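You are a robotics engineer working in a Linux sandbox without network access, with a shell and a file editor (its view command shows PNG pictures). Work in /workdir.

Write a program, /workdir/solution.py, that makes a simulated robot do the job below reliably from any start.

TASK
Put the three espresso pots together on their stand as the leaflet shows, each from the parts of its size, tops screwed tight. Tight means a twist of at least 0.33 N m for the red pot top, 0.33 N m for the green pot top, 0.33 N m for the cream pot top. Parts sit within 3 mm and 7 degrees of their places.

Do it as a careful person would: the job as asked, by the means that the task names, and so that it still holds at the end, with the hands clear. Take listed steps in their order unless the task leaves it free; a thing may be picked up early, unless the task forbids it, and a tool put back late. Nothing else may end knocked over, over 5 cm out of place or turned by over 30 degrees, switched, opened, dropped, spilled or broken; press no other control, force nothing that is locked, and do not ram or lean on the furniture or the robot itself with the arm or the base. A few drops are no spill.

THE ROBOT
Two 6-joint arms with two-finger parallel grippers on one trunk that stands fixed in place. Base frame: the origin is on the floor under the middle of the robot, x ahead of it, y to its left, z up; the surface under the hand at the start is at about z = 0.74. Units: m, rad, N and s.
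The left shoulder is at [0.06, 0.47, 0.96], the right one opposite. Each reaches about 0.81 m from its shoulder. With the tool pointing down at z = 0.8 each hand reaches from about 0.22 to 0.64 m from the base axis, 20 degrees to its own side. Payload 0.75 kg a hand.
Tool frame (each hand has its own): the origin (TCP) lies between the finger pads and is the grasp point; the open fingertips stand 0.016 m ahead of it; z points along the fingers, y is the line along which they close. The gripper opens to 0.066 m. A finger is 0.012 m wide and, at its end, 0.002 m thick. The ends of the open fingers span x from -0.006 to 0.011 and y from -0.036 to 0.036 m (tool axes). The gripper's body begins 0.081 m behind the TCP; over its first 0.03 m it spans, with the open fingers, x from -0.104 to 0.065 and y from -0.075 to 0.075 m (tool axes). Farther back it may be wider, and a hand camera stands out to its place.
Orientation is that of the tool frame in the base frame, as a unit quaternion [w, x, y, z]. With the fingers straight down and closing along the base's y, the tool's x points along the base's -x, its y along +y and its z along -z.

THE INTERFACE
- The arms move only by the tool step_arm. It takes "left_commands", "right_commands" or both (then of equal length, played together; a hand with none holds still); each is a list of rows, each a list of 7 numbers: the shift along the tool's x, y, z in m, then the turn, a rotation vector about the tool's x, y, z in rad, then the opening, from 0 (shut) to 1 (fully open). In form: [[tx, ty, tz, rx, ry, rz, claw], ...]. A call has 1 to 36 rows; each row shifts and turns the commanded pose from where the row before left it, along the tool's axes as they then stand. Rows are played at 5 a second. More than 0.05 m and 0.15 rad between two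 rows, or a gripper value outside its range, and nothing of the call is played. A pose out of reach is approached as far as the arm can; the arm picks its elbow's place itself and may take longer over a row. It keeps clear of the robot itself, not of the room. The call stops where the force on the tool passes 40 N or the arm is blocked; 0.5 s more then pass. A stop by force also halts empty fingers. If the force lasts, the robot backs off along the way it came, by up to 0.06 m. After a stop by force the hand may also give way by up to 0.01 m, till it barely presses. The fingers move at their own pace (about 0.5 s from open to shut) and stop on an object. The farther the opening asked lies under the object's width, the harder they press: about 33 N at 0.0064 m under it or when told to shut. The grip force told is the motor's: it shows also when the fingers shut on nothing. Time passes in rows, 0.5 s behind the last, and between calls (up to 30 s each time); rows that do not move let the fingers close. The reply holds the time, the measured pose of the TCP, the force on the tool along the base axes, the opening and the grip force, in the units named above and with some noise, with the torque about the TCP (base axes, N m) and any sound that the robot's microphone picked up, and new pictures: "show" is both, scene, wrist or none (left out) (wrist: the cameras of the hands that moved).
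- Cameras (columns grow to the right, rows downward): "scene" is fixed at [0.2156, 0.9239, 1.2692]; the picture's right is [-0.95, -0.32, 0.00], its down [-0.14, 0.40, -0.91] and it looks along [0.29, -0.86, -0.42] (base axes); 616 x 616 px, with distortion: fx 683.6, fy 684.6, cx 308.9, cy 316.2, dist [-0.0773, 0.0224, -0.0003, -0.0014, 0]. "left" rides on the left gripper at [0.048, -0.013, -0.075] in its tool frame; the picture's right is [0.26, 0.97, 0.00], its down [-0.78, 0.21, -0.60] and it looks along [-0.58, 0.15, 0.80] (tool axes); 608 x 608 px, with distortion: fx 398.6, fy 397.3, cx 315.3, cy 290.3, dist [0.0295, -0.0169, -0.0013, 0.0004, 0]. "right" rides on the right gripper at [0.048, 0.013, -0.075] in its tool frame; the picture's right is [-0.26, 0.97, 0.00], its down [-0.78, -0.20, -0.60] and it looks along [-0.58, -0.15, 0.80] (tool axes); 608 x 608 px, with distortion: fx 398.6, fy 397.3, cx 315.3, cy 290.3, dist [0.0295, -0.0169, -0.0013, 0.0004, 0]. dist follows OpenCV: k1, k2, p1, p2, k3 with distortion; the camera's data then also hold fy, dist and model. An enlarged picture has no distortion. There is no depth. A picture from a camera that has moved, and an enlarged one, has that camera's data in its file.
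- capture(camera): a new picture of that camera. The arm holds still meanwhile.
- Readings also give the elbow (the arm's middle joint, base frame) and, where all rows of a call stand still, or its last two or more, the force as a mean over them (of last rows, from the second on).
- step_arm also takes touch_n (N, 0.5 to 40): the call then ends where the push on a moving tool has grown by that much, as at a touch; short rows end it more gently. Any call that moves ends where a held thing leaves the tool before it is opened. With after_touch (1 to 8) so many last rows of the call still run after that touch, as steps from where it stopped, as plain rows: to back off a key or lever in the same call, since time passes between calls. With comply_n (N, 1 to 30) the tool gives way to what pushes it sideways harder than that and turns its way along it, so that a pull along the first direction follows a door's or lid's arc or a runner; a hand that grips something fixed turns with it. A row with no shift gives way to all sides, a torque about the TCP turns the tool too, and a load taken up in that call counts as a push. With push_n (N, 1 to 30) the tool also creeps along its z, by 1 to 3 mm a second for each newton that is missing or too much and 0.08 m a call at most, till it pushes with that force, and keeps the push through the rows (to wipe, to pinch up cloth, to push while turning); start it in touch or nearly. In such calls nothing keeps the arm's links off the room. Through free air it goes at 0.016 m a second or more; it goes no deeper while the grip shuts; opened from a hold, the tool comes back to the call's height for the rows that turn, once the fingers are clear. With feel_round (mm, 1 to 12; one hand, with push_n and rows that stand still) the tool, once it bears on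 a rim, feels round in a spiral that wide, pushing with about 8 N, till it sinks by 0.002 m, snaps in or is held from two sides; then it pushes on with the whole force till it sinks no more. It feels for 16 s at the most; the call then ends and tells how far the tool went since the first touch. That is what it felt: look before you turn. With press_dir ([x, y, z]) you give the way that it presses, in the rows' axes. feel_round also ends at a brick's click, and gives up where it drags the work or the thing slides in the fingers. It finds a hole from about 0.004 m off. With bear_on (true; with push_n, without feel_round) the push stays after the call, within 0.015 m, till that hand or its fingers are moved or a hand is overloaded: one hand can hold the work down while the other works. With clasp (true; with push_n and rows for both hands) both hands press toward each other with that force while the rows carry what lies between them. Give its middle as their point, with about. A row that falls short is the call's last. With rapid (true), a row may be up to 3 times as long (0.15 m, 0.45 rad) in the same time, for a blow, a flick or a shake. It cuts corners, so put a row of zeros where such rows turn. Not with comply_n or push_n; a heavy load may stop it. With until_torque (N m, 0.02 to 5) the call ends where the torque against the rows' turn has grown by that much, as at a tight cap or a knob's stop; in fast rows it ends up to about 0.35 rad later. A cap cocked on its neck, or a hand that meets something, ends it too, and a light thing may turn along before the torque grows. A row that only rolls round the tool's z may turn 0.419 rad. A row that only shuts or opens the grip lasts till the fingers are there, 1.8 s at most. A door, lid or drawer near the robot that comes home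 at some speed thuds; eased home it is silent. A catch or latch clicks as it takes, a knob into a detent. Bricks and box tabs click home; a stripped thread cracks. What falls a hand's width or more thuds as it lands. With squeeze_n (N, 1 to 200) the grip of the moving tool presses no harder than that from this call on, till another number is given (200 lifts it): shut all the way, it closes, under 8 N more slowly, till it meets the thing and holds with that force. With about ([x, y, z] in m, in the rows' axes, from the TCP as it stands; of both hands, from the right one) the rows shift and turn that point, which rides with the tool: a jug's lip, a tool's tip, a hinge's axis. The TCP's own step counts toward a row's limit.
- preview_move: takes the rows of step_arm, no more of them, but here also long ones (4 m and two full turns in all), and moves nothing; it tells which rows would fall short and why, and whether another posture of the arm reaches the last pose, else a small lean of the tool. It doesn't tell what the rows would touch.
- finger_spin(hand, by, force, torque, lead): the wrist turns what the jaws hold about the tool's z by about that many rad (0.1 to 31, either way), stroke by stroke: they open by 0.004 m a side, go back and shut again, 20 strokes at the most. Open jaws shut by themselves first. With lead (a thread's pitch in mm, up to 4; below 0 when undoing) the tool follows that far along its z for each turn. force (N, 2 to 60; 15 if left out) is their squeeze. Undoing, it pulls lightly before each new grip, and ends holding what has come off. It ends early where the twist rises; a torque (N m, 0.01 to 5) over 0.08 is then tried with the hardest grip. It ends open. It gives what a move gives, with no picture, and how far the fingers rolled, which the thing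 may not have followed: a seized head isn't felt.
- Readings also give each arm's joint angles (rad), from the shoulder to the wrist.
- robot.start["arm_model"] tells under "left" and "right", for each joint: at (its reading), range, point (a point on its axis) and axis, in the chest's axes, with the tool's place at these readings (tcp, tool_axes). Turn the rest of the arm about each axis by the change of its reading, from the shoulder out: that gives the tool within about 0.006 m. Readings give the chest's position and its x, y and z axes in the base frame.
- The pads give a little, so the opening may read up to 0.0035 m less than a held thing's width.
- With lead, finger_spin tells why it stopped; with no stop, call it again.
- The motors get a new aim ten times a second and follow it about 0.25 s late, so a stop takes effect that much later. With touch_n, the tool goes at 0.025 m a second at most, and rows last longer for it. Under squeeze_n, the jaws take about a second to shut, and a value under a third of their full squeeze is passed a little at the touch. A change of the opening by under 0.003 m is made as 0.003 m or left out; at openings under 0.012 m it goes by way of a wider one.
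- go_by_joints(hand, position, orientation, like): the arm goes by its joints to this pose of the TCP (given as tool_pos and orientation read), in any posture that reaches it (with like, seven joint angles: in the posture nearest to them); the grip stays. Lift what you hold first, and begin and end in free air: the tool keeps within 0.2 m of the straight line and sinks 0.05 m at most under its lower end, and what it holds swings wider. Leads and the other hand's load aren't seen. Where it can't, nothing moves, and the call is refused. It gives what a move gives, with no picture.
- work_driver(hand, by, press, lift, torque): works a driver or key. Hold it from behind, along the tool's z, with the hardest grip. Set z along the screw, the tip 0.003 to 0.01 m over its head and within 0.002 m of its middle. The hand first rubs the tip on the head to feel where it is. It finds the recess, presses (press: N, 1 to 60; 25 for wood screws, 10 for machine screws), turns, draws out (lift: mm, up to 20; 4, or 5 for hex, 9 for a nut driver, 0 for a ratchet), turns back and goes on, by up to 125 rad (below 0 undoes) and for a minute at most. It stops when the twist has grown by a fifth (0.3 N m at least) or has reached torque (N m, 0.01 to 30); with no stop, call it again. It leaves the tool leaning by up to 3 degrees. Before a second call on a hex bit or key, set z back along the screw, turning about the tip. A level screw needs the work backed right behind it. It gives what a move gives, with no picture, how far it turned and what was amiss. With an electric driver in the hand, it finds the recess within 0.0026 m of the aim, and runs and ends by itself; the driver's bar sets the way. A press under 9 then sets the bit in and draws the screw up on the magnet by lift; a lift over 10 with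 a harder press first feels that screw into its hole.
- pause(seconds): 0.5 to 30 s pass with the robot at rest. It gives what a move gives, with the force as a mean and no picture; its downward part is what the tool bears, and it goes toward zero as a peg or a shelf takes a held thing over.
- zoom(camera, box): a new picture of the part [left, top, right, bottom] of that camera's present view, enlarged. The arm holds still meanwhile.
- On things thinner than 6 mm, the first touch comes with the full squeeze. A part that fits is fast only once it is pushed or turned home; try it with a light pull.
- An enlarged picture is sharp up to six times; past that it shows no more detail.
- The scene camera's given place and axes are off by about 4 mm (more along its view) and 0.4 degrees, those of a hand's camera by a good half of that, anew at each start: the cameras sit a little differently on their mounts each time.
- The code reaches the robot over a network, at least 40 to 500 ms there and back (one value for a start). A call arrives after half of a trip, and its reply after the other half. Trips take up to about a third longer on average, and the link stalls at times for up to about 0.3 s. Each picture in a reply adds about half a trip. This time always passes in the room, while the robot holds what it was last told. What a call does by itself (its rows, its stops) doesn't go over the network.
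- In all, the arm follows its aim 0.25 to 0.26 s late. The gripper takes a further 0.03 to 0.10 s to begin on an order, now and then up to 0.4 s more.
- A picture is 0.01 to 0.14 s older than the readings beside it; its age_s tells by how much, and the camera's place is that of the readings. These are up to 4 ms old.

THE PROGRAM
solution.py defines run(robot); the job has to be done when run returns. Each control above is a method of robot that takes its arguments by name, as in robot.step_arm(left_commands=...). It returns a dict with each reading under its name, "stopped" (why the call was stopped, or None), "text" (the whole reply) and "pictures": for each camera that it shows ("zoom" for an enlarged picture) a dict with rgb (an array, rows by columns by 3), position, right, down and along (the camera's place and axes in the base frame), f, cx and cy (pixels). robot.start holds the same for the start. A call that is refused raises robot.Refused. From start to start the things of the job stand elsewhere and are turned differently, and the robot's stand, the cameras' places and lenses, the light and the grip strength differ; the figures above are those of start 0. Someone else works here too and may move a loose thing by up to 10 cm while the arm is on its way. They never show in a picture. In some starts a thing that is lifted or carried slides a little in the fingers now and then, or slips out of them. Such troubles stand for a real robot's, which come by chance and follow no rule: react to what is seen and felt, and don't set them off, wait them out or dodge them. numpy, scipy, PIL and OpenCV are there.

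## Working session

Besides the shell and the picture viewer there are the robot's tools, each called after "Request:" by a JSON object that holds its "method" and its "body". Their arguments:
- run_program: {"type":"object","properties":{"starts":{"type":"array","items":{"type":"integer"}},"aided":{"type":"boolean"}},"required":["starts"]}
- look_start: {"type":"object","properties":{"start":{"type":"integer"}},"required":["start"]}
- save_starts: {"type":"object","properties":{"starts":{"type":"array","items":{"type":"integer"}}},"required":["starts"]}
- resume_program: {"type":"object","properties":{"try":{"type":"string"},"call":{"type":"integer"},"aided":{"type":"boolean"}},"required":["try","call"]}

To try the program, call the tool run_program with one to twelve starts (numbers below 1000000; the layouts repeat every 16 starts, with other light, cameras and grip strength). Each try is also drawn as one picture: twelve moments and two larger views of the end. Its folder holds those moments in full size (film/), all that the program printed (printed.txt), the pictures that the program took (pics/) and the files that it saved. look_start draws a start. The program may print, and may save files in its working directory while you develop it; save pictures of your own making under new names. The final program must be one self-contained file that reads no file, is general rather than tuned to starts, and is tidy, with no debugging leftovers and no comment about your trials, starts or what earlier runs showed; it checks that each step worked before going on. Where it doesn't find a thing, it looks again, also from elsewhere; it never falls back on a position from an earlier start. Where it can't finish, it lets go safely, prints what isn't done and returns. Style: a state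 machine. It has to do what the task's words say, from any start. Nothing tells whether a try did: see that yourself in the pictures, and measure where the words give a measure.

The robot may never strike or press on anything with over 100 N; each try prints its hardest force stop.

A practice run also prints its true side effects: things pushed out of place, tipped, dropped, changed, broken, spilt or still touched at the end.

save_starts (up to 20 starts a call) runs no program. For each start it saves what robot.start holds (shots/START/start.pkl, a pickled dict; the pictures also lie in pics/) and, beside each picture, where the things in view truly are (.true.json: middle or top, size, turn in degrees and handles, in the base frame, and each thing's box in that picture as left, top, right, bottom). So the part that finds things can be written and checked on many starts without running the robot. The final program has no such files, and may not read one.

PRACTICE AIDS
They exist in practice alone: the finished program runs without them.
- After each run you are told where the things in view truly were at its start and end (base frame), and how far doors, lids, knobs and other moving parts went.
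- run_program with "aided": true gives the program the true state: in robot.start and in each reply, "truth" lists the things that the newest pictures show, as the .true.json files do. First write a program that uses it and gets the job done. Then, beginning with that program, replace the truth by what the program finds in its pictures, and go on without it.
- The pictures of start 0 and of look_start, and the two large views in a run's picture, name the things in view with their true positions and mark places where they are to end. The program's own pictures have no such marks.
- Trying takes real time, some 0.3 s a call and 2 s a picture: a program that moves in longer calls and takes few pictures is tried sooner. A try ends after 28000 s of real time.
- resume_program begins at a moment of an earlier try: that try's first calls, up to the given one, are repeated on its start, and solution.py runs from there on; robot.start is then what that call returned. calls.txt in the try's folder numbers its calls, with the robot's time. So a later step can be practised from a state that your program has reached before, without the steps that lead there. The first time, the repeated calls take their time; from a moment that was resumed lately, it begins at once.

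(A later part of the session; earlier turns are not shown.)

```bash
cd /workdir; cat src/45_search.py; cat dev.py build.sh dry.py e_hook.py ed.py
```

```text
# ---------------------------------------------------------------- searching the table

class Plan:
    """A view redrawn as seen from straight above, where every level circle is a circle again."""

    SIZE, STEP = 512, 1.25 * MM
    WAVES = 2 * np.pi * (np.fft.fftfreq(SIZE, STEP)[None] + 1j * np.fft.fftfreq(SIZE, STEP)[:, None])
    WAVE_NUMBERS = np.linspace(0, np.abs(WAVES).max(), 2000)
    WAVE_INDEX = np.searchsorted(WAVE_NUMBERS, np.abs(WAVES[:, :SIZE // 2 + 1]) * 0.9999)

    def __init__(self, view, middle=None):
        self.view, self.eye = view, view.eye
        if middle is None:
            middle = view.eye + view.pose[:3, 2] * 0.85 * (TABLE - view.eye[2]) / view.pose[2, 2]
        self.corner = np.array(middle[:2]) - self.STEP * self.SIZE / 2
        x, y = np.meshgrid(*(self.corner[:, None] + self.STEP * np.arange(self.SIZE)))
        pixels = view.project(np.stack([x, y, 0 * x + TABLE], -1))
        picture = view.sample(pixels)
        self.shown = cv2.erode(view.shows(pixels).astype(np.float32), np.ones((5, 5)))
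        slope = cv2.Sobel(picture, -1, 1, 0) + 1j * cv2.Sobel(picture, -1, 0, 1)
        field = (slope ** 2).mean(2) * self.shown
        contrast = np.sqrt(np.abs(field)) + 1e-6
        faint = 4 * np.median(contrast[self.shown > 0]) + 8 if self.shown.any() else 1
        self.edges = (field / contrast ** 2 * np.tanh(contrast / faint)).astype(np.complex64)
        blur = np.exp(-0.5 * (0.8 * MM * np.abs(self.WAVES)) ** 2 - 2j * np.angle(self.WAVES))
        self.spectrum = fft.rfft2(-fft.ifft2(fft.fft2(self.edges) * blur).real.astype(np.float32))

    def onto(self, area, picture, height):
        """A picture in this plan's pixels, carried over to the area's grid for things at a height."""
        gain = (self.eye[2] - TABLE) / (self.eye[2] - height)
        start = (self.eye[:2] + (area.corner - self.eye[:2]) * gain - self.corner) / self.STEP
        matrix = np.c_[np.eye(2) * gain * area.STEP / self.STEP, start]
        return cv2.warpAffine(picture, matrix, area.size, flags=cv2.INTER_LINEAR | cv2.WARP_INVERSE_MAP)

    def circles(self, area, radius, height):
        """How well a level circle is seen round each point of the area, from 0 to 1."""
        radius = radius * (self.eye[2] - TABLE) / (self.eye[2] - height)
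        ring = special.jv(2, self.WAVE_NUMBERS * radius).astype(np.float32)[self.WAVE_INDEX]
        return self.onto(area, fft.irfft2(self.spectrum * ring), height)

    def clutter(self, area, height):
        """How much there is round each point of the area of edges that run in all directions."""
        total, real, imaginary = (cv2.GaussianBlur(layer.astype(np.float32), (0, 0), 11 * MM / self.STEP)
                                  for layer in (np.abs(self.edges), self.edges.real, self.edges.imag))
        return self.onto(area, total - np.hypot(real, imaginary), height)


class Area:
    """A grid on a part of the table."""

    STEP = 1.5 * MM

    def __init__(self, low, high):
        self.corner = np.array(low[:2], float)
        self.size = tuple(((high[:2] - self.corner) / self.STEP).astype(int).tolist())

    def clear(self, score, parts):
        """Wipes out the score where these parts are."""
        for part in parts:
            place = (apply(part.pose, part.middle)[:2] - self.corner) / self.STEP
            cv2.circle(score, place.astype(int).tolist(), int((part.shape.radius + 8 * MM) / self.STEP), 0, -1)
        return score

    def peaks(self, score, count, apart=15 * MM):
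        """The places of the highest peaks, each with its index into the score."""
        width = 2 * int(apart / self.STEP) + 1
        rows, columns = np.nonzero((score == cv2.dilate(score, np.ones((width, width)))) & (score > 0.02))
        order = np.argsort(-score[rows, columns])[:count]
        return [(self.corner + self.STEP * np.array([c, r]), (r, c)) for r, c in zip(rows[order], columns[order])]


def find_stand(view, middle):
    """The fit of the stand, searched by its three rings round a point of the table; None if it isn't seen."""
    plan, area = Plan(view, middle), Area(middle - 0.3, middle + 0.3)
    rings = [sum(plan.circles(area, ring.radius - inset, TABLE + Stand.DECK + Ring.TOP - MM) for inset in (0, Ring.WALL))
             for ring in Stand.RINGS]
    rings = [cv2.GaussianBlur(np.maximum(ring, 0) ** 0.5, (0, 0), 1.0) for ring in rings]
    yaws = np.arange(0, 360, 2) * DEG
    best, best_yaw = np.zeros((2,) + rings[0].shape, np.float32)
    for yaw in yaws:
        seats = Stand.SEATS[:, :2] @ turn(Z, yaw)[:2, :2].T / area.STEP
        score = sum(cv2.warpAffine(ring, np.c_[np.eye(2), -seat], area.size) for ring, seat in zip(rings, seats))
        best_yaw[score > best] = yaw
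        best = np.maximum(best, score)
    fits = [Fit(Stand(), shift(*place, TABLE) @ turn(Z, best_yaw[index]), [0.01, 0.01, 0.003, 0.005, 0.005, 0.05], [view],
                np.array([6, 5, 4, 3, 3]) * MM) for place, index in area.peaks(best, 4, 5 * MM)]
    return max((fit for fit in fits if fit.support > 0.3), key=lambda fit: fit.support, default=None)


def best_views(part, pose, views, count):
    """The views that show most of the part, from the nearest."""
    points = apply(pose, part.shape.rings[:60:5, :3])
    shown = [view.shows(view.project(points)).mean() for view in views]
    worth = [share ** 2 * view.scale(pose[:3, 3]) * unit(view.eye - pose[:3, 3])[2] for share, view in zip(shown, views)]
    return [views[k] for k in np.argsort(worth)[::-1][:count] if shown[k] > 0.25]


def spun(part, pose, view, reach, hiders=()):
    """The pose slid, and turned about the part's axis, to where the view shows the part best."""
    spins = np.arange(-2, 2) * np.pi / 20 if part.shape.faceted[1] else [0]
    return max((slid(part.shape, pose @ turn(Z, spin), [view], reach, hiders) for spin in spins), key=lambda s: s[1])[0]


def loose_fit(part, poses, view, reach, hiders):
    """The best fit of a part within reach of any of these poses."""
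    return surest(Fit(part.shape, spun(part, pose, view, reach, hiders), [0.005, 0.005, 0.004, 0.08, 0.08, 0.3], [view],
                      FINE, hiders) for pose in poses)


def toppled_finds(part, middle, view, reach, hiders=(), turns=36):
    """Poses and merits, the best first, of a part that lies on the table where the view shows a point."""
    finds, ray = [], middle - view.eye
    for resting in part.restings():
        place = view.eye + ray * (TABLE + apply(resting, part.middle)[Z] - view.eye[Z]) / ray[Z]
        poses = shift(*place[:2], TABLE + MM) @ turn(Z, np.arange(turns) * 2 * np.pi / turns) @ resting
        finds += [slid(part.shape, pose, [view], reach, hiders) for pose in poses]
    finds = [(pose, merit * (1 + part.likeness(part.colours(pose, view)))) for pose, merit in finds]
    return sorted(finds, key=lambda find: -find[1])


def toppled_fit(part, middle, view, hiders):
    """The best fit of a part that lies on its side round a point."""
    poses = [pose for reach in (8, 14, 24) for pose, _ in toppled_finds(part, middle, view, reach * MM, hiders)[:12]]
    fit = loose_fit(part, poses, view, 4 * MM, hiders)
    for _ in range(2):
        pivot = shift(*apply(fit.pose, part.middle))
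        closer = 0.03 * (view.eye - pivot[:3, 3])
        moves = [turn(axis, angle) for axis in (X, Y, Z) for angle in (-0.09, 0.09)] + [shift(*closer), shift(*-closer)]
        fit = surest([fit, loose_fit(part, pivot @ np.array(moves) @ inverse(pivot) @ fit.pose, view, 4 * MM, hiders)])
    return fit


def judged(part, pose, views, hiders=(), reach=7 * MM):
    """The part's pose near this one, and by how much the views bear it out more than a find needs."""
    views = best_views(part, pose, views, 3)
    fits = [Fit(part.shape, spun(part, pose, view, reach, hiders), [0.006, 0.006, 0.004, 0.08, 0.08, 0.3], [view],
                np.array([4, 3, 2, 1.5]) * MM, hiders) for view in views]
    if not fits:
        return pose, -1.0
    likeness = part.likeness([colour for fit, view in zip(fits, views) for colour in part.colours(fit.pose, view)])
    hits = np.array([fit.support * (fit.count + 10) for fit in fits])
    support = hits.sum() / (sum(fit.count for fit in fits) + 10 * len(fits))
    return fits[hits.argmax()].pose, support * likeness - part.LEAST - 0.07 * lying(pose)


def leant(part, pose, angle=12 * DEG):
    """The pose tipped each way about the part's rim, as when it stands on the edge of a board."""
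    pivots = pose @ shift(z=part.shape.rims[0][1] * MM) @ turn(Z, np.arange(6) * np.pi / 3)
    return pivots @ turn(Y, angle) @ inverse(pivots) @ pose


def near(parts, pose, distance=0.12):
    return [part for part in parts if length(part.pose[:2, 3] - pose[:2, 3]) < distance]


class Search:
    """A search for parts in some views of an area."""

    def __init__(self, views, area):
        self.views, self.area, self.plans = views, area, [Plan(view) for view in views]

    def pooled(self, scores, height):
        shown = sum(plan.onto(self.area, plan.shown, height) for plan in self.plans)
        return np.sqrt(sum(np.maximum(score, 0) ** 2 for score in scores) / (1 + shown))

    def judge(self, part, poses, known):
        return sorted((judged(part, pose, self.views, near(known, pose)) for pose in poses), key=lambda find: -find[1])

    def standing(self, part, known):
        """Finds at the places where the part's rims seem to show."""
        rims = [(radius * MM * (0.97 if part.shape.is_faceted(z * MM) else 1), z * MM) for radius, z, *_ in part.shape.rims[:2]]
        levels = TABLE + np.array(part.LIFTS) * MM
        scores = np.array([self.pooled((sum(plan.circles(self.area, radius, level + z) for radius, z in rims)
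                                        for plan in self.plans), level + rims[0][1]) for level in levels])
        finds = self.judge(part, [shift(*place, levels[scores[:, row, column].argmax()]) for place, (row, column)
                                  in self.area.peaks(self.area.clear(scores.max(0), known), 16)], known)
        doubtful = [pose for pose, merit in finds[:2] if part.shape.faceted[1] and -0.15 < merit and finds[0][1] < 0.25]
        return finds + [find for pose in doubtful for find in self.judge(part, leant(part, pose), known)]

    def toppled(self, part, known):
        """Finds of the part, not upright, at the places where something is unaccounted for."""
        level, leads = TABLE + 20 * MM, []
        score = self.area.clear(self.pooled((plan.clutter(self.area, level) for plan in self.plans), level), known)
        for place, _ in self.area.peaks(score, 16, 20 * MM) if part.TOPPLED else ():
            views = best_views(part, shift(*place, TABLE), self.views, 2)
            firsts = [toppled_finds(part, np.r_[place, level], view, 20 * MM, turns=24)[0] for view in views]
            leads += [(merit, apply(pose, part.middle), view) for (pose, merit), view in zip(firsts, views)]
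        leads = sorted(leads, key=lambda lead: -lead[0])[:10]
        return self.judge(part, [toppled_fit(part, middle, view, near(known, shift(*middle))).pose for _, middle, view in leads], known)

    def find(self, wanted, known):
        """Gives a pose to each wanted part that is seen, the surest first. Returns the others."""
        wanted, known = list(wanted), list(known)
        for method in (self.standing, self.toppled):
            finds = [(merit, part, pose) for part in wanted for pose, merit in method(part, known)]
            for merit, part, pose in sorted(finds, key=lambda find: -find[0]):
                if merit > 0 and part in wanted and not any(part.clashes(pose, other) for other in known):
                    part.pose = part.oriented(part.levelled(pose), best_views(part, pose, self.views, 3))
                    wanted.remove(part)
                    known.append(part)
        return wanted


def find_leaflet(views, stand):
    """The leaflet's pose behind the stand; None if it isn't seen."""
    poses = shift(0.71, stand[1, 3], TABLE) @ turn(Z, np.arange(-20, 21, 4) * DEG)
    start = max((slid(Leaflet(), pose, views, 0.13) for pose in poses), key=lambda s: s[1])[0]
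    fit = Fit(Leaflet(), start, [0.02, 0.02, 0.002, 0.005, 0.005, 0.1], views, np.array([10, 7, 5, 3, 2]) * MM)
    return fit.pose if fit.support > 0.5 else None


def redness(view, points):
    """How red the view is at those of the points that it shows."""
    pixels = view.project(points)
    colours = view.sample(pixels)[view.shows(pixels)] + 1
    return np.log(colours[:, 0] / colours[:, 1])


def bare_spots(views):
    """Places on the bare table, which is greener than the boards on it; the easiest to reach first."""
    places = np.array(sorted(itertools.product(np.arange(0.31, 0.66, 0.02), np.arange(-0.5, 0.51, 0.02), [TABLE]),
                             key=lambda place: abs(place[Y]) + 0.5 * abs(place[X] - 0.4)))
    limits = {hand: 0.08 + np.percentile(np.hstack([redness(view, places) for view in views if view.hand is hand]), 15)
              for hand in {view.hand for view in views}}
    patch = np.vstack([ring_edge(radius * MM, 0, count=radius)[:, :3] for radius in (6, 14, 22, 30, 38, 46)])
    found = []
    for place in places:
        steepest = sorted(views, key=lambda view: length(view.eye[:2] - place[:2]))[:6]
        greens = [redness(view, place + patch) < limits[view.hand] for view in steepest]
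        shares = [green.mean() for green in greens if len(green) > 0.9 * len(patch)]
        found += [shift(*place)] if shares and min(shares) > 0.97 else []
    return found


# ---------------------------------------------------------------- close looks

def examined(part, view, hiders=()):
    """The best fit of a loose part round where it is thought to be."""
    if lying(part.pose):
        return toppled_fit(part, apply(part.pose, part.middle), view, hiders)
    fit = loose_fit(part, [shift(z=rise * MM) @ part.pose for rise in (0, -5, 5, 10)], view, 14 * MM, hiders)
    if fit.support < 0.7:
        fit = surest([fit, loose_fit(part, leant(part, part.levelled(fit.pose)), view, 14 * MM, hiders)])
    return fit


def held_fit(part, view, tool):
    """The best fit of a part in the fingers, where it may have slid or swung."""
    def best(poses, reaches):
        return max((Fit(part.held_shape, pose, part.PLAY, [view], reaches, axes=tool[:3, :3]) for pose in poses),
                   key=lambda fit: fit.support)

    pads = tool @ shift(*Fingers.TIP) @ shift(z=-part.bite)
    fit = max(best([part.pose], FINE[2:]), best([part.pose], np.r_[3 * MM, FINE]), key=lambda fit: fit.support)
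    if fit.support < part.LEAST + 0.1:
        moves = [shift(x * MM, 0, z * MM) @ turn(Y, swing * DEG)
                 for x, z, swing in itertools.product((-4, 0, 4), (0, 4), (-24, -12, 0, 12, 24))]
        other = best(pads @ np.array(moves) @ inverse(pads) @ part.pose, FINE)
        fit = other if other.support > fit.support + 0.05 else fit
    return fit


def seat_fit(seat, view, hiders, reach=4 * MM):
    """The fit of something that stands firm and level, and is known to a few millimetres."""
    starts = seat.pose, slid(seat.shape, seat.pose, [view], reach, hiders)[0]
    return max((Fit(seat.shape, seat.pose, [0.005, 0.005, 0.0005, 0.002, 0.002, 0.05], [view], FINE[1:], hiders, start)
                for start in starts), key=lambda fit: fit.support)


def placed_fit(part, view, hiders):
    """The fit of a part that was just put in its place: level, unless it clearly rides on an edge."""
    level = seat_fit(Body(part.shape, spun(part, part.pose, view, 3 * MM, hiders)), view, hiders)
    raised = shift(z=2 * MM) @ part.pose
    starts = [level.pose] + [spun(part, pose, view, 5 * MM, hiders) for pose in leant(part, raised, 5 * DEG)]
    free = max((Fit(part.shape, start, [0.004, 0.004, 0.002, 0.06, 0.06, 0.2], [view], FINE[1:], hiders) for start in starts),
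               key=lambda fit: fit.support)
    return level if level.support > 0.88 * free.support else free


import json as _json, pickle as _pickle, time as _time, traceback as _tb
np.set_printoptions(precision=4, suppress=True, linewidth=200)
SZ={'small':0,'medium':1,'large':2,'red':0,'green':1,'cream':2}
class Rec:
    """dev wrapper: logs calls and saves pictures under the call number"""
    def __init__(s, robot, n=0):
        s.robot=robot; s.n=n; s.start=robot.start; s.Refused=robot.Refused; s.log=open('log.jsonl','w'); s.truth={}
        s.note(robot.start)
    def note(s,r):
        for t in r.get('truth',[]) or []:
            w=t['name'].split()
            s.truth[(w[-1],SZ.get(w[0]))]=dict(t,n=s.n)
    def __getattr__(s,name):
        def call(**kw):
            s.n+=1
            r=getattr(s.robot,name)(**kw); s.note(r)
            d={k:v for k,v in r.items() if k not in('pictures','text','chest axes','chest position')}
            d.update(n=s.n,call=name,kw={k:(len(v) if 'commands' in k else v) for k,v in kw.items()})
            extra=[l for l in r.get('text','').split('\n') if l and not l.startswith(('left','right','chest','time'))]
            if name not in('capture','zoom') and extra: d['text']=extra
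            s.log.write(_json.dumps(d,default=str)+'\n'); s.log.flush()
            return r
        return call
def dump(name,obj): _pickle.dump(obj,open(name+'.pkl','wb'))
def savepic(robot,pic,name,**extra):
    d=dict(pic,**extra); d['rgb']=cv2.imencode('.png',pic['rgb'][...,::-1],[cv2.IMWRITE_PNG_COMPRESSION,1])[1].tobytes()
    dump('p%04d_%s'%(robot.n,name),d)
def mm(v): return np.round(np.asarray(v)*1e3,1).tolist()
def say(*a):
    with open('dev.txt','a') as f: print(*a,file=f)
def print(*a,file=None):
    if file: file.write(' '.join(map(str,a))+'\n')
    else: say('      >>',*a)
_send=Arm.send
def _logged(self,aims,**o):
    q0=self.q.copy()
    try: return _send(self,aims,**o)
    finally:
        with open('lag.jsonl','a') as f: f.write(_json.dumps([self.robot.n,self.side,len(aims),q0.tolist(),self.q.tolist(),self.aim.tolist(),0,self.rising.tolist(),self.opening])+'\n')
Arm.send=_logged
_view_of=Hand.view_of
def _saved(self,p):
    v=_view_of(self,p); v.n=self.robot.n
    if p is not self.lens: savepic(self.robot,p,self.side,side=self.side,q=self.q,opening=self.opening,pose=v.pose,tool=self.pose())
    return v
Hand.view_of=_saved
class _P(_pickle.Pickler):
    def persistent_id(s,o):
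        if isinstance(o,Rec): return 'robot'
        if isinstance(o,type) and globals().get(o.__name__) is o: return 'cls:'+o.__name__ if o.__module__==Job.__module__ or o in(Transfer,Strokes) else None
        if isinstance(o,np.ndarray) and o.shape==(608,608,3): return 'blank'
def checkpoint(robot,state,name=''):
    _P(open('ck%04d%s.pkl'%(robot.n,name),'wb')).dump((robot.n,robot.truth,state))
def restore(robot,path):
    class U(_pickle.Unpickler):
        def persistent_load(s,i): return robot if i=='robot' else np.zeros((608,608,3),np.uint8) if i=='blank' else globals()[i[4:]]
    robot.n,robot.truth,state=U(open('/workdir/runs/'+path,'rb')).load(); return state
def scenezoom(robot,at,r,name='scene'):
    p=robot.scene; v=View(p,camera_pose(p)); half=int(np.clip(r*v.scale(np.array(at)),51,300)); c,w=np.clip(v.project(np.array(at)),half,v.size-half).astype(int).tolist()
    Z_=robot.zoom(camera='scene',box=[c-half,w-half,c+half,w+half])['pictures']['zoom']
    cv2.imwrite('z%04d_%s.png'%(robot.n,name),Z_['rgb'][...,::-1])
_inch=Arm.inch
def _inch2(self,step,point,scale):
    a=apply(self.pose(),point); q=self.aim.copy(); _inch(self,step,point,scale)
    with open('inch.txt','a') as f: print(self.robot.n,'want',mm(step[:3]),'got',mm(apply(self.pose(),point)-a),'dq',mm(self.aim-q),self.reply[self.side+'_force'],file=f)
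Arm.inch=_inch2
_settle=Arm.settle
def _settle2(self,pose,point=(0,0,0),**k):
    n=self.robot.n; ok=_settle(self,pose,point,**k)
    if k.get('tries')==10: say('      settled',n,self.robot.n,ok,mm(-self.miss(pose,point)[:3]))
    elif not ok and k.get('tries')!=2: say('      unsettled',n,self.robot.n,mm(self.miss(pose,point)))
    return ok
Arm.settle=_settle2
_sink=Arm.sink
def _sink2(self,pose,point,**k):
    n=self.robot.n; left=_sink(self,pose,point,**k); say('      sink',n,self.robot.n,mm(-self.miss(pose,point)[:3]),'q',np.round(self.q,2)); return left
Arm.sink=_sink2
def _fitlog(name):
    f0=globals()[name]
    def f(part,view,*a):
        before=part.pose.copy(); fit=f0(part,view,*a); nm=getattr(part,'name','ring')
        if nm=='ring' and not isinstance(part.shape,Ring): return fit
        say('     ',name,getattr(view,'n',0),nm,'n%d sup %.2f'%(fit.count,fit.support),mm(between(before,fit.pose)[:3]),'tilt %.1f'%(tilt_of(fit.pose)/DEG))
        with open('fits.pkl','ab') as o: _pickle.dump((getattr(view,'n',0),name,nm,before,fit.pose,fit.support,[(x.local) for x in fit.outlines]),o)
        return fit
    globals()[name]=f
for _n in('examined','held_fit','seat_fit','placed_fit'): _fitlog(_n)
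def _true_offset(robot,job,part):
    T=robot.truth; k=(type(part).__name__.lower(),part.size)
    if k not in T: return ''
    t=T[k]; seat=job.room.seat_of(part)
    if part.RESTS_ON:
        u=T.get((part.RESTS_ON.__name__.lower(),part.size))
        if u is None: return ''
        ref=np.array(u['centre'])+[0,0,seat.shape.height/2+part.level]
    else:
        u=T['stand',None]; ref=apply(shift(*u['centre'][:2],TABLE)@turn(Z,u['yaw']*DEG),Stand.SEATS[part.size])
    return 'TRUE %s tilt %s yaw %s (%d)'%(mm(np.array(t['centre'])-[0,0,part.shape.height/2]-ref),t.get('tilt'),t.get('yaw'),t['n']-robot.n)
RESUME=None; STOP_AT=None; HOOK=None; FZ=[]
_follow=Arm.follow
def _follow2(self,*a,**k):
    _follow(self,*a,**k)
    if k.get('push'): Job.fz=round(self.reply[self.side+'_force'][2])
Arm.follow=_follow2; Job.fz=0
def run(robot):
    robot=Rec(robot); robot.scene=robot.start['pictures'].get('scene')
    job=restore(robot,RESUME) if RESUME else Job(robot)
    if HOOK and HOOK(job): return
    last=None
    while job.state:
        state,t0=job.state,_time.process_time()
        if state!='stroke' or last!='stroke': checkpoint(robot,job,'_'+state)
        if STOP_AT and STOP_AT(job): break
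        if state in('approach','enter'):
            w=job.way; say(robot.n,'==',state,job.part.name,*(('%s cost %.2f final %s pitch %.2f'%(w.hand.side,w.cost,w.final,np.arccos(-w.grasp[2,2])),'at',mm(job.part.pose[:3,3])) if state=='approach' else ()))
        elif state not in('choose','stroke'): say(robot.n,' ',state)
        try: job.step()
        except Exception: _tb.print_exc(); say(_tb.format_exc()); break
        last=state; dt=_time.process_time()-t0
        if dt>8: say('      cpu %.0f s'%dt)
        if job.state in('recover','locate'): say('      !!',job.state,job.hand.reply.get('stopped'),'open',mm(job.hand.opening))
        if state=='take' and job.hand.load: say('      open',mm(job.hand.opening),'of',mm(job.part.width))
        if state=='enter': say('      way',job.way.hand.side,np.round([job.way.cost,job.way.lean,job.way.half],2),'span',mm(job.span),'of',mm(job.part.span),'q',np.round(job.hand.q,2))
        if state=='stroke': FZ.append(job.fz)
        if state=='stroke' and job.state!='stroke': say('      fz',FZ); FZ.clear()
        if state=='stroke' and job.state!='stroke': say('      twists',job.part.twists,'turned %.1f'%job.part.turned)
        if state in('verify','leave') and job.part.pose is not None: say('      offset',mm((job.part.pose-job.room.place_of(job.part))[:3,3]),job.state,job.part.placed,job.part.tight,_true_offset(robot,job,job.part))
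        if state=='survey': say('      missing',[p.name for p in job.room.parts.values() if p.pose is None],'bare',len(job.room.bare))
    checkpoint(robot,job,'_end')
#!/bin/bash
# build.sh [extra files]: solution.py = src/* + extras
cd /workdir; cat src/*.py "$@" > solution.py; cat src/*.py > lib.py; python3 -m py_compile solution.py
RESUME='041_start0/ck0077_approach.pkl'
def HOOK(job):
    # dry run: all fits return the prior
    global examined,held_fit,seat_fit,placed_fit
    class F:
        def __init__(s,part,*a): s.pose=part.pose; s.support=.9
    examined=held_fit=seat_fit=placed_fit=F
    for p in job.room.parts.values():
        q=type(p)(p.size); q.pose=p.pose; p.__dict__=q.__dict__
    job.inside=False; job.robot.robot.hold=0
    grip=Arm.grip
    def g(self,opening,rest=0,**o):
        r=grip(self,opening,rest,**o)
        if opening==0: self.robot.robot.hold=job.part.width
        else: self.robot.robot.hold=0
        self.opening=max(self.opening,self.robot.robot.hold); return r
    Arm.grip=g
    rd=Arm.read
    def r2(self,reply):
        rd(self,reply); self.opening=max(self.opening,getattr(self.robot.robot,'hold',0)) if self.claw==0 else self.opening; return reply
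    Arm.read=r2
    Arm.lag=lambda self,q,rising: np.zeros(6)

RESUME='043_start35/ck0652_stroke.pkl'
def HOOK(job):
    robot,hand,top=job.robot,job.hand,job.part
    G={g[0]:g for g in map(_json.loads,open('/workdir/runs/043_start35/lag.jsonl'))}
    robot.n=760; hand.aim=np.array(G[760][5]); hand.rising=np.array(G[760][7]); hand.read(robot.start); hand.open_to(0.0205)
    def st(t): say(t,'t',hand.reply['time_s'],'open',mm(hand.opening),hand.reply['left_grasp_force'],hand.reply['left_force'],mm(hand.pose()[:3,3]))
    st('start'); hub=top.hub(job.way.lean); q=hand.q.copy()
    for k in range(2):
        hand.read(robot.pause(seconds=10)); st('pause')
    for push in (10,20,28,0,20,28,0):
        if hand.opening<0.03: break
        try: hand.press(q,hub,(push/2,push,push,push,push,push),0.02)
        except Trouble as t: say(t)
        st('push %d'%push)
    for k in range(4):
        if hand.opening<0.03: break
        hand.read(robot.pause(seconds=30)); st('pause')
    return True
def sub(path,*pairs):
    s=open('/workdir/'+path).read()
    for a,b in zip(pairs[::2],pairs[1::2]):
        assert s.count(a)==1,(s.count(a),a)
        s=s.replace(a,b)
    open('/workdir/'+path,'w').write(s)
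def swap(path,start,end,new):
    s=open('/workdir/'+path).read(); assert s.count(start)==1,(s.count(start),start)
    i=s.index(start); j=s.index(end,i+1) if end else len(s)
    open('/workdir/'+path,'w').write(s[:i]+new+s[j:])
```

```bash
cd /workdir; for s in 0 33 34 35 36 37 38 39 40 41 42 43; do echo "--- $s"; grep '>>' runs/043_start$s/dev.txt | sed 's/^ *>> //' | cut -c1-120 | sort | uniq -c | sort -rn | head -7; done; cat t_str.py
```

```text
--- 0
--- 33
--- 34
--- 35
--- 36
--- 37
--- 38
--- 39
--- 40
--- 41
--- 42
--- 43
"""t_str.py RUN lo hi : one line a stroke"""
import sys,json,numpy as np
run='runs/'+sys.argv[1]; lo,hi=int(sys.argv[2]),int(sys.argv[3]); nm=sys.argv[4]
D=[json.loads(l) for l in open(run+'/log.jsonl')]
G={g[0]:g for g in map(json.loads,open(run+'/lag.jsonl'))}
col={'small':'red','medium':'green','large':'cream'}[nm]
def yaw(d,name):
    for t in d.get('truth') or []:
        if t['name']==name: return t['yaw']
for i,d in enumerate(D):
    if lo<=d['n']<=hi and d['call']=='step_arm':
        s='left' if 'left_commands' in d['kw'] else 'right'
        p=D[i-1]
        if d.get('stopped'): print(d['n'],'STOP',d['stopped'][:80],d[s+'_force'])
        elif d['kw'][s+'_commands']>=12 and d[s+'_force'][2]>8 or d['kw'][s+'_commands']>=17:
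            b=nm+' pot boiler'; t=col+' pot top'
            dy=lambda n:None if yaw(d,n) is None or yaw(p,n) is None else (yaw(d,n)-yaw(p,n)+180)%360-180
            print(d['n'],'open %.1f %.1f %.1f'%tuple(1e3*x[s+'_opening'] for x in (D[i-2],p,d)),'z %.1f %.1f'%(1e3*p[s+'_tool_pos'][2],1e3*d[s+'_tool_pos'][2]),'F0',p[s+'_force'],'F',d[s+'_force'],'T',d[s+'_wrist_torque'],'boiler',dy(b),'top',dy(t))
```

```bash
cd /workdir; ls runs | tail -20; ls runs/043_start35 | grep -v -E '^(p0|p1|ck)' ; for s in 0 33 34 35 36 37 38 39 40 41 42 43; do echo "--- $s"; cat runs/043_start$s/dev.txt runs/043_start$s/printed.txt 2>/dev/null | grep -E 'In state|Not done|does not|is not|No hand' | sed 's/^ *>> //' | cut -c1-110 | sort | uniq -c | sort -rn | head -6; done
```

```text
039_start15
039_start8
039_start9
040_start0
041_start0
042_start0
043_start0
043_start33
043_start34
043_start35
043_start36
043_start37
043_start38
043_start39
043_start40
043_start41
043_start42
043_start43
044_start35
045_start35
calls.txt
dev.txt
film
film.png
fits.pkl
inch.txt
lag.jsonl
log.jsonl
pics
printed.txt
scene.pkl
solution.py
--- 0
      9 In state carry: the place of the small top is not seen
      7 No hand can take the large basket where it is seen.
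      1 The small disc does not sit well.
      1 Not done: the small top is not in its place.
      1 Not done: the small lid is not in its place.
      1 Not done: the large top is not in its place.
--- 33
      2 The small disc does not sit well.
      1 The medium lid does not sit well.
      1 The medium disc does not sit well.
      1 The large gasket does not sit well.
      1 In state take: the left arm was stopped: stopped in row 5 (left hand): the force on the tool passed its limit 
--- 34
      2 The medium gasket does not sit well.
      2 The medium disc does not sit well.
      1 The small gasket does not sit well.
      1 The large lid does not sit well.
--- 35
      9 In state carry: the place of the large top is not seen
      3 In state survey: the left arm was stopped: stopped in row 6 (left hand): the arm was blocked (hand on somethin
      1 The medium gasket does not sit well.
      1 The medium disc does not sit well.
      1 The medium boiler does not sit well.
      1 The medium basket does not sit well.
--- 36
      9 In state take: the fingers did not close on the small top as they should
      4 The large basket is not where it was.
      4 In state carry: the place of the large basket is not seen
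      2 The large boiler does not sit well.
      1 The small disc does not sit well.
      1 The medium disc does not sit well.
--- 37
      9 The medium basket is not where it was.
      2 The small lid is not where it was.
      1 The small basket is not where it was.
      1 The large lid is not where it was.
      1 Not done: the medium top is not in its place.
      1 Not done: the medium lid is not in its place.
--- 38
      9 In state carry: the place of the large top is not seen
      3 The medium lid is not where it was.
      3 In state stroke: the left arm was stopped: stopped in row 3 (left hand): the force on the tool passed its limi
      2 The small boiler does not sit well.
      1 The small disc does not sit well.
      1 The medium disc does not sit well.
--- 39
      9 No hand can take the small basket where it is seen.
      2 The small boiler does not sit well.
      2 The medium basket is not where it was.
      2 The large basket is not where it was.
      1 The medium boiler does not sit well.
      1 The medium basket does not sit well.
--- 40
      9 The small basket is not where it was.
      3 No hand can take the medium basket where it is seen.
      1 The medium basket is not where it was.
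      1 The large boiler does not sit well.
      1 The large basket is not in its place.
      1 Not done: the small top is not in its place.
--- 41
      9 In state carry: the place of the small top is not seen
      3 In state take: the fingers did not close on the medium boiler as they should
      2 The medium basket is not where it was.
      2 In state carry: the place of the small disc is not seen
      1 The medium basket is not in its place.
      1 The large boiler does not sit well.
--- 42
      9 In state carry: the place of the medium top is not seen
      2 The small disc does not sit well.
      1 The small boiler is not where it was.
      1 The small boiler does not sit well.
      1 The large boiler does not sit well.
      1 The large basket is not where it was.
--- 43
```

```bash
cd /workdir; wc -l runs/043_start*/dev.txt; grep -n -A24 'approach small top' runs/043_start33/dev.txt | head -60 | cut -c1-200; tail -5 runs/043_start43/dev.txt | cut -c1-200
```

```text
   284 runs/043_start0/dev.txt
   324 runs/043_start33/dev.txt
   318 runs/043_start34/dev.txt
   400 runs/043_start35/dev.txt
   342 runs/043_start36/dev.txt
   284 runs/043_start37/dev.txt
   479 runs/043_start38/dev.txt
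   194 runs/043_start39/dev.txt
   159 runs/043_start40/dev.txt
   294 runs/043_start41/dev.txt
   303 runs/043_start42/dev.txt
     2 runs/043_start43/dev.txt
  3383 total
191:499 == approach small top left cost 0.14 final True pitch 0.14 at [452.2, 308.5, 738.5]
192-      examined 501 small top n103 sup 0.75 [-0.5, 0.6, 2.6] tilt 0.2
193-501   take
194-      open 3.4 of 2.6
195-513   carry
196-      held_fit 515 small top n117 sup 0.68 [-1.0, 0.3, 0.2] tilt 2.7
197-      seat_fit 516 small boiler n90 sup 0.43 [0.6, 1.2, 0.1] tilt 0.0
198-516   lower
199-      held_fit 518 small top n117 sup 0.68 [-0.3, -0.7, 0.4] tilt 3.6
200-      settled 518 528 False [0.1, 0.2, 2.7]
201-      sink 528 532 [-0.5, 0.8, 5.2] q [-0.6   0.22  1.99 -0.19  0.79  0.04]
202-534   verify
203-      placed_fit 536 small top n189 sup 0.76 [-0.8, 1.0, 0.6] tilt 0.1
204-      offset [-0.9, 1.1, -0.0] choose True False 
205-536 == enter small top
206-      examined 538 small top n175 sup 0.78 [-0.3, 0.9, 0.3] tilt 0.4
207-      unsettled 544 549 [-0.9, 0.6, -1.6, 13.4, 15.7, 0.2]
208-      way left [0.05 0.   0.9 ] span 35.1 of 36.1 q [-0.76  0.31  1.84  0.06  0.94 -0.96]
209-      fz [28, 18, 18, 18, 17, 18, 27, 25, 28]
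210-      twists [0.27, 0.18, 0.15, 0.16, 0.15, 0.12, 0.25, 0.81, 0.8] turned 16.2
211-619   leave
212-      examined 623 small top n183 sup 0.77 [2.0, -0.9, -0.1] tilt 0.3
213-      offset [0.3, 0.9, -4.9] choose True True 
214-623 == approach medium top left cost 0.05 final True pitch 0.12 at [463.7, 546.8, 747.5]
215-      examined 625 medium top n140 sup 0.81 [-1.3, 0.0, 1.7] tilt 0.3
0   calibrate
36   survey
```

```bash
cd /workdir; grep -h -E 'twists|fz|way ' runs/043_start*/dev.txt | cut -c1-260
```

```text
      way right [0.07 0.15 0.9 ] span 41.8 of 44.1 q [ 0.67  0.61  1.28  0.16  1.22 -0.98]
      fz [10, 10, 9, 10, 11, 9, 17, 20, 22]
      twists [0.11, 0.09, 0.08, 0.09, 0.12, 0.12, 0.25, 0.54, 0.73] turned 16.2
      way left [0.05 0.   0.9 ] span 35.1 of 36.1 q [-0.76  0.31  1.84  0.06  0.94 -0.96]
      fz [28, 18, 18, 18, 17, 18, 27, 25, 28]
      twists [0.27, 0.18, 0.15, 0.16, 0.15, 0.12, 0.25, 0.81, 0.8] turned 16.2
      way left [0.06 0.05 0.9 ] span 41.9 of 44.1 q [-0.96  0.62  1.27  0.09  1.2  -0.98]
      fz [11, 11, 12, 12, 10, 11, 17, 18, 17]
      twists [0.07, 0.07, 0.03, 0.06, 0.01, 0.07, 0.09, 0.66, 0.72] turned 16.2
      way left [0.1  0.25 0.77] span 49.9 of 52.1 q [-0.77  0.58  1.3   0.26  1.09 -0.97]
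      fz [8, 8, 8, 8, 7, 7, 7, 12, 14, 16]
      twists [0.1, 0.07, 0.07, 0.08, 0.15, 0.09, 0.06, 0.11, 0.71, 0.85] turned 15.4
      way left [0.11 0.3  0.65] span 30.4 of 36.1 q [-1.06  0.65  1.3   0.26  1.   -0.87]
      fz [10, 10, 10, 10, 10, 11, 11, 11, 17, 16, 19, 21]
      twists [0.1, 0.1, 0.11, 0.15, 0.08, 0.1, 0.11, 0.08, 0.07, 0.26, 0.54, 0.53] turned 15.5
      way right [0.21 0.5  0.42] span 42.6 of 44.1 q [ 0.72  0.69  1.21  0.29  0.82 -0.67]
      fz [12, 12, 12, 13, 12, 14, 12, 13, 12, 12, 12, 13, 17, 19, 17, 20, 21]
      twists [0.16, 0.18, 0.14, 0.16, 0.12, 0.04, 0.14, 0.08, 0.09, 0.12, 0.1, 0.09, 0.14, 0.14, 0.19, 0.57, 0.76] turned 14.3
      way left [0.16 0.4  0.49] span 49.0 of 52.1 q [-0.82  0.63  1.24  0.24  0.98 -0.68]
      fz [10, 10, 13, 10, 12, 10, 12, 11, 11, 10, 10, 16, 16, 20, 23]
      twists [0.11, 0.11, 0.1, 0.12, 0.13, 0.09, 0.04, 0.06, 0.12, 0.07, 0.09, 0.1, 0.31, 0.7, 0.67] turned 14.6
      way left [0.39 0.7  0.42] span 39.5 of 36.1 q [-0.77  0.76  1.19  0.53  0.63 -0.89]
      fz [17, 16, 16, 16, 17, 16, 18, 16, 17, 17, 17, 17, 22, 22, 22, 22, 19, 20]
      twists [0.22, 0.22, 0.22, 0.18, 0.22, 0.25, 0.21, 0.22, 0.23, 0.2, 0.23, 0.18, 0.26, 0.24, 0.2, 0.19, 0.28, 0.51] turned 14.3
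      way left [0.4  0.65 0.42] span 39.5 of 36.1 q [-0.83  0.62  1.31  0.46  0.72 -0.89]
      way left [0.08 0.2  0.9 ] span 44.1 of 44.1 q [-0.88  0.64  1.22  0.13  1.18 -1.03]
      fz [12, 11, 11, 11, 12, 12, 17, 19, 19]
      twists [0.1, 0.1, 0.11, 0.14, 0.12, 0.08, 0.17, 0.72, 0.66] turned 16.2
      way right [0.2  0.45 0.43] span 40.2 of 44.1 q [ 0.55  0.7   1.19  0.27  0.9  -0.56]
      fz [11, 11, 11, 12, 12, 13, 12, 12, 12, 13, 12, 11, 19, 19, 18, 22, 24]
      twists [0.14, 0.13, 0.13, 0.08, 0.15, 0.13, 0.13, 0.12, 0.14, 0.16, 0.13, 0.16, 0.13, 0.11, 0.37, 0.67, 0.73] turned 14.8
      way left [0.05 0.   0.9 ] span 34.3 of 36.1 q [-0.77  0.62  1.33  0.03  1.17 -0.9 ]
      fz [4, 8, 5, 7, 7, 5, 9, 11, 14, 19, 20]
      twists [0.11, 0.1, 0.13, 0.08, 0.14, 0.03, 0.05, 0.39, 0.47, 0.5, 0.62] turned 19.8
      way left [0.37 0.65 0.42] span 50.5 of 52.1 q [-0.85  0.72  1.16  0.54  0.7  -0.82]
      fz [15, 13, 13, 14, 14, 13, 13, 13, 13, 13, 13, 13, 19, 17, 19, 23, 24, 26]
      twists [0.11, 0.21, 0.13, 0.14, 0.07, 0.18, 0.21, 0.15, 0.17, 0.18, 0.22, 0.16, 0.2, 0.23, 0.28, 0.51, 0.45, 1.03] turned 15.1
      way right [0.57 0.8  0.42] span 42.5 of 36.1 q [ 0.46  0.84  1.09  0.72  0.63 -1.12]
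      fz [17, 17, 16, 16, 18, 17, 16, 17, 16, 16, 16, 15, 21, 22, 20, 20, 18, 21, 25, 27, 29, 2, 2, 1, 2, 1, 2, 2, 2, 2, 2, 1, 2, 1]
      twists [0.22, 0.28, 0.3, 0.29, 0.33, 0.34, 0.3, 0.31, 0.24, 0.32, 0.28, 0.27, 0.27, 0.03, 0.04, 0.29, 0.3, 0.42, 0.5, 0.51, 0.71, 0.17, 0.19, 0.21, 0.02, 0.14, 0.2, 0.21, 0.08, 0.2, 0.21, 0.22, 0.2, -0.05] turned 28.6
      way right [0.58 0.8  0.42] span 40.2 of 36.1 q [ 0.46  0.85  1.09  0.73  0.62 -1.13]
      fz [24, 26, 28]
      twists [0.22, 0.28, 0.3, 0.29, 0.33, 0.34, 0.3, 0.31, 0.24, 0.32, 0.28, 0.27, 0.27, 0.03, 0.04, 0.29, 0.3, 0.42, 0.5, 0.51, 0.71, 0.17, 0.19, 0.21, 0.02, 0.14, 0.2, 0.21, 0.08, 0.2, 0.21, 0.22, 0.2, -0.05, 0.55, 0.7, 0.83] turned 31.1
      way left [1.31 0.85 0.42] span 49.4 of 44.1 q [-0.79  0.98  0.79  0.65  0.67 -0.97]
      fz [15, 16, 15, 16, 16, 15, 14, 16, 16, 15, 15, 17, 21, 22, 22, 22, 21, 26, 26]
      twists [0.24, 0.07, 0.21, 0.25, 0.25, 0.26, 0.24, 0.25, 0.18, 0.25, 0.24, 0.02, 0.2, 0.24, 0.31, 0.28, 0.47, 0.52] turned 15.1
      way left [1.3  0.85 0.42] span 47.5 of 44.1 q [-0.79  0.98  0.79  0.6   0.65 -0.92]
      fz [25, 25]
      twists [0.24, 0.07, 0.21, 0.25, 0.25, 0.26, 0.24, 0.25, 0.18, 0.25, 0.24, 0.02, 0.2, 0.24, 0.31, 0.28, 0.47, 0.52, 0.69] turned 16.0
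      way left [1.36 0.85 0.42] span 47.8 of 44.1 q [-0.79  0.99  0.78  0.61  0.65 -0.94]
      fz [29, 29]
      twists [0.24, 0.07, 0.21, 0.25, 0.25, 0.26, 0.24, 0.25, 0.18, 0.25, 0.24, 0.02, 0.2, 0.24, 0.31, 0.28, 0.47, 0.52, 0.69, 0.59] turned 16.8
      way left [1.38 0.85 0.42] span 48.2 of 44.1 q [-0.8   0.99  0.79  0.69  0.67 -1.02]
      fz [29]
      twists [0.24, 0.07, 0.21, 0.25, 0.25, 0.26, 0.24, 0.25, 0.18, 0.25, 0.24, 0.02, 0.2, 0.24, 0.31, 0.28, 0.47, 0.52, 0.69, 0.59] turned 16.8
      way left [1.37 0.85 0.42] span 44.1 of 44.1 q [-0.79  0.99  0.78  0.63  0.68 -0.96]
      fz [29]
      twists [0.24, 0.07, 0.21, 0.25, 0.25, 0.26, 0.24, 0.25, 0.18, 0.25, 0.24, 0.02, 0.2, 0.24, 0.31, 0.28, 0.47, 0.52, 0.69, 0.59] turned 16.8
      way left [1.35 0.85 0.42] span 47.5 of 44.1 q [-0.8   0.99  0.8   0.66  0.65 -1.  ]
      fz [29]
      twists [0.24, 0.07, 0.21, 0.25, 0.25, 0.26, 0.24, 0.25, 0.18, 0.25, 0.24, 0.02, 0.2, 0.24, 0.31, 0.28, 0.47, 0.52, 0.69, 0.59, 0.68] turned 17.6
      way right [0.24 0.5  0.42] span 33.0 of 36.1 q [ 0.83  0.74  1.18  0.25  0.77 -0.59]
      fz [14, 13, 14, 14, 14, 13, 13, 14, 13, 12, 13, 14, 19, 19, 19, 20, 21, 25]
      twists [0.13, 0.13, 0.09, 0.05, 0.13, 0.17, 0.15, 0.1, 0.19, 0.17, 0.12, 0.12, 0.16, 0.18, 0.14, 0.43, 0.58, 0.56] turned 15.1
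```

```bash
cd /workdir; cat runs/043_start33/printed.txt | head -20; tail -3 runs/043_start33/calls.txt; python3 t_str.py 043_start35 640 770 small | cut -c1-220
```

```text
The large gasket does not sit well.
The small disc does not sit well.
The small disc does not sit well.
The medium disc does not sit well.
In state take: the left arm was stopped: stopped in row 5 (left hand): the force on the tool passed its limit at 40 N (the readings are from after the stop); the commanded pose is now the measured one
The medium lid does not sit well.
977 1850.8 s step_arm
978 1851.3 s zoom
979 1856.4 s step_arm
655 open 35.7 36.3 39.8 z 866.4 874.1 F0 [-0.6, -1.5, 19.4] F [-15.2, 11.6, 16.9] T [0.11, -0.26, 0.22] boiler 0.0 top None
662 open 35.7 37.0 41.2 z 867.4 874.7 F0 [-9.9, 7.9, 16.8] F [-14.1, 10.0, 16.4] T [0.15, -0.5, 0.22] boiler -1.0 top None
668 open 36.1 37.0 39.3 z 867.0 873.1 F0 [3.9, -5.6, 18.0] F [-13.4, 8.5, 16.2] T [0.14, -0.34, 0.22] boiler -1.0 top None
676 open 36.1 37.0 39.3 z 867.0 872.9 F0 [0.7, -1.9, 14.8] F [-15.4, 10.4, 16.5] T [0.13, -0.2, 0.18] boiler -1.0 top None
683 open 35.9 37.5 41.9 z 866.7 874.4 F0 [5.6, -5.7, 17.1] F [-15.1, 10.0, 16.8] T [0.19, -0.48, 0.22] boiler 0.0 top None
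691 open 35.2 36.1 38.4 z 864.6 871.4 F0 [4.6, -4.4, 17.1] F [-13.3, 8.4, 15.8] T [0.19, -0.54, 0.25] boiler -4.0 top None
697 open 35.7 37.5 41.4 z 865.6 873.6 F0 [-1.4, -0.5, 15.8] F [-15.1, 10.0, 17.5] T [0.17, -0.48, 0.21] boiler -1.0 top None
705 open 35.2 36.1 39.1 z 864.3 871.5 F0 [4.0, -6.6, 17.1] F [-12.6, 7.8, 16.0] T [0.1, -0.37, 0.22] boiler -1.0 top None
712 open 35.7 37.5 41.4 z 865.1 872.9 F0 [-9.4, 6.9, 15.7] F [-14.5, 9.9, 17.2] T [0.16, -0.47, 0.23] boiler 0.0 top None
719 open 35.7 36.8 41.4 z 864.6 872.6 F0 [2.6, -4.5, 16.3] F [-14.1, 8.9, 17.3] T [0.19, -0.5, 0.2] boiler 0.0 top None
725 open 35.9 36.8 39.3 z 864.0 871.0 F0 [-1.3, 0.4, 16.7] F [-14.9, 8.2, 16.9] T [0.18, -0.42, 0.23] boiler -3.0 top None
732 open 35.7 36.8 39.8 z 863.7 870.6 F0 [-7.3, 6.5, 15.6] F [-9.6, 6.1, 16.8] T [0.19, -0.29, 0.18] boiler -3.0 top None
739 open 35.9 37.7 39.3 z 864.1 869.9 F0 [4.7, -6.8, 21.4] F [-12.2, 7.9, 22.1] T [0.02, -0.44, 0.26] boiler -4.0 top None
746 open 35.7 36.8 39.1 z 863.1 869.4 F0 [5.0, -7.4, 22.0] F [-9.3, 5.9, 21.5] T [0.07, -0.38, 0.24] boiler -2.0 top None
752 open 33.4 36.1 38.4 z 862.3 868.8 F0 [6.9, -8.6, 23.3] F [-13.8, 7.6, 21.9] T [0.22, -0.38, 0.2] boiler 0.0 top None
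758 open 34.7 38.2 38.4 z 862.8 868.2 F0 [8.2, -9.2, 23.8] F [-11.3, 6.3, 21.5] T [0.36, -0.33, 0.19] boiler -1.0 top None
766 open 37.5 38.0 38.0 z 862.9 867.9 F0 [4.2, -3.6, 24.6] F [-9.3, 4.3, 19.3] T [-0.11, -0.68, 0.28] boiler -3.0 top None
```

```bash
cd /workdir; python3 t_str.py 043_start38 690 900 small | cut -c1-220; grep -n -E 'enter|leave' runs/043_start38/dev.txt | head -30; ls runs/043_start38/ck*enter* runs/043_start35/ck*enter* runs/043_start36/ck*enter* runs/043_start37/ck*enter* runs/043_start41/ck*enter* runs/043_start42/ck*enter*
```

```text
705 open 38.9 43.5 43.9 z 869.8 873.7 F0 [3.6, 0.3, 18.7] F [-9.8, -8.6, 16.9] T [0.19, -0.07, 0.22] boiler -3.0 top None
712 open 39.3 43.0 43.5 z 869.3 873.2 F0 [-5.8, -3.6, 18.0] F [-13.7, -10.0, 17.3] T [0.39, -0.04, 0.28] boiler -1.0 top None
718 open 39.1 41.2 42.8 z 867.9 872.2 F0 [-6.9, -4.4, 17.6] F [-13.0, -10.2, 16.4] T [0.22, -0.11, 0.3] boiler 0.0 top None
726 open 38.6 43.2 43.9 z 868.6 872.6 F0 [8.6, 2.8, 19.8] F [-14.1, -10.4, 16.4] T [0.14, -0.14, 0.29] boiler -1.0 top None
733 open 39.1 43.0 43.7 z 868.6 872.2 F0 [-0.5, -1.2, 17.6] F [-13.1, -11.0, 17.6] T [0.14, -0.08, 0.33] boiler -2.0 top None
741 open 39.1 43.7 44.2 z 868.2 871.8 F0 [-10.3, -6.4, 18.2] F [-13.3, -9.9, 16.9] T [0.18, -0.19, 0.34] boiler -2.0 top None
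748 open 39.1 43.0 43.7 z 867.6 871.5 F0 [-3.2, -2.7, 17.9] F [-11.7, -10.5, 15.9] T [0.26, -0.14, 0.3] boiler -1.0 top None
756 open 38.0 43.7 44.2 z 867.6 871.2 F0 [-0.5, -0.5, 19.4] F [-13.0, -9.4, 17.0] T [0.25, -0.09, 0.31] boiler -1.0 top None
763 open 38.6 43.0 44.2 z 867.2 870.5 F0 [-8.8, -4.9, 16.7] F [-11.5, -9.2, 16.4] T [0.29, -0.16, 0.24] boiler -1.0 top None
770 open 38.6 43.2 44.2 z 867.0 870.5 F0 [-5.7, -3.6, 17.3] F [-13.7, -10.9, 15.5] T [0.14, -0.19, 0.32] boiler -1.0 top None
777 open 38.9 41.4 43.0 z 865.6 869.7 F0 [-4.8, -3.2, 15.8] F [-9.0, -8.9, 16.5] T [0.45, 0.31, 0.28] boiler -4.0 top None
784 open 37.7 38.4 43.5 z 863.3 869.8 F0 [-13.1, -5.8, 14.3] F [-12.4, -10.0, 15.2] T [0.31, -0.07, 0.27] boiler -1.0 top None
791 open 38.0 40.3 41.9 z 863.6 868.2 F0 [8.8, 2.8, 24.8] F [-10.3, -9.6, 20.7] T [0.67, -0.1, 0.27] boiler -5.0 top None
798 open 37.7 42.8 46.0 z 865.4 870.6 F0 [3.7, 1.1, 25.7] F [-11.3, -9.5, 21.7] T [0.95, -0.26, 0.03] boiler -2.0 top None
806 open 37.5 38.0 40.9 z 861.8 867.1 F0 [6.3, 2.3, 25.9] F [-2.3, -2.5, 20.2] T [0.5, 0.09, 0.04] boiler -4.0 top None
813 open 39.3 42.1 43.2 z 864.2 868.0 F0 [5.5, 1.9, 25.5] F [-10.1, -10.5, 20.5] T [0.4, -0.07, 0.29] boiler -2.0 top None
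820 open 38.6 41.4 43.2 z 862.4 868.8 F0 [11.4, 3.8, 25.7] F [-7.9, -7.8, 18.5] T [0.63, -0.04, 0.3] boiler -4.0 top None
827 open 37.7 38.2 43.9 z 861.3 868.4 F0 [6.7, 2.9, 22.4] F [-12.7, -11.1, 21.4] T [0.27, -0.06, 0.42] boiler -38.0 top None
835 open 38.6 42.8 44.2 z 863.2 869.0 F0 [10.5, 2.2, 29.4] F [-9.5, -8.0, 24.9] T [0.33, 0.64, 0.5] boiler -42.0 top None
843 open 37.3 38.4 43.7 z 861.0 868.3 F0 [17.2, 6.1, 29.7] F [-11.2, -10.5, 27.0] T [0.34, -0.02, 0.51] boiler -38.0 top None
851 open 38.6 40.3 41.4 z 861.7 868.5 F0 [6.7, 0.0, 35.0] F [-13.5, -10.5, 29.1] T [0.57, 0.45, 0.71] boiler -44.0 top None
859 open 39.3 40.7 46.7 z 861.8 879.0 F0 [20.6, 8.1, 32.8] F [-13.7, -11.5, 1.5] T [0.3, -0.09, 0.17] boiler -62.0 top None
867 open 40.7 46.7 46.7 z 870.2 899.3 F0 [1.0, 0.2, 4.9] F [-12.7, -11.3, 1.7] T [0.28, -0.1, 0.19] boiler 0.0 top None
875 open 40.7 46.7 46.7 z 870.6 898.3 F0 [3.2, 1.3, 3.9] F [-14.1, -12.4, 1.1] T [0.29, -0.1, 0.21] boiler 0.0 top None
883 open 40.7 46.7 46.7 z 870.8 900.1 F0 [0.6, -0.2, 2.4] F [-8.9, -8.9, 2.1] T [0.07, 0.04, 0.02] boiler 0.0 top None
891 open 40.7 46.7 46.7 z 871.2 899.2 F0 [-1.2, -0.3, 2.4] F [-12.1, -11.7, 1.1] T [0.22, -0.06, 0.14] boiler 0.0 top None
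899 open 40.7 46.7 46.7 z 876.4 899.3 F0 [1.2, 0.0, 4.1] F [-11.5, -10.3, 2.1] T [0.25, -0.08, 0.2] boiler 0.0 top None
287:691 == enter small top
292:956   leave
297:964 == enter small top
303:994   leave
328:1041 == enter medium top
335:1184 == enter medium top
342:1206 == enter medium top
350:1229 == enter medium top
358:1248 == enter medium top
365:1261 == enter medium top
370:1275   leave
runs/043_start35/ck0645_enter.pkl
runs/043_start35/ck0779_enter.pkl
runs/043_start35/ck1063_enter.pkl
runs/043_start36/ck0698_enter.pkl
runs/043_start37/ck0454_enter.pkl
runs/043_start37/ck0577_enter.pkl
runs/043_start38/ck0691_enter.pkl
runs/043_start38/ck0964_enter.pkl
runs/043_start38/ck1041_enter.pkl
runs/043_start38/ck1184_enter.pkl
runs/043_start38/ck1206_enter.pkl
runs/043_start38/ck1229_enter.pkl
runs/043_start38/ck1248_enter.pkl
runs/043_start38/ck1261_enter.pkl
runs/043_start42/ck0581_enter.pklls: cannot access 'runs/043_start41/ck*enter*': No such file or directory
```

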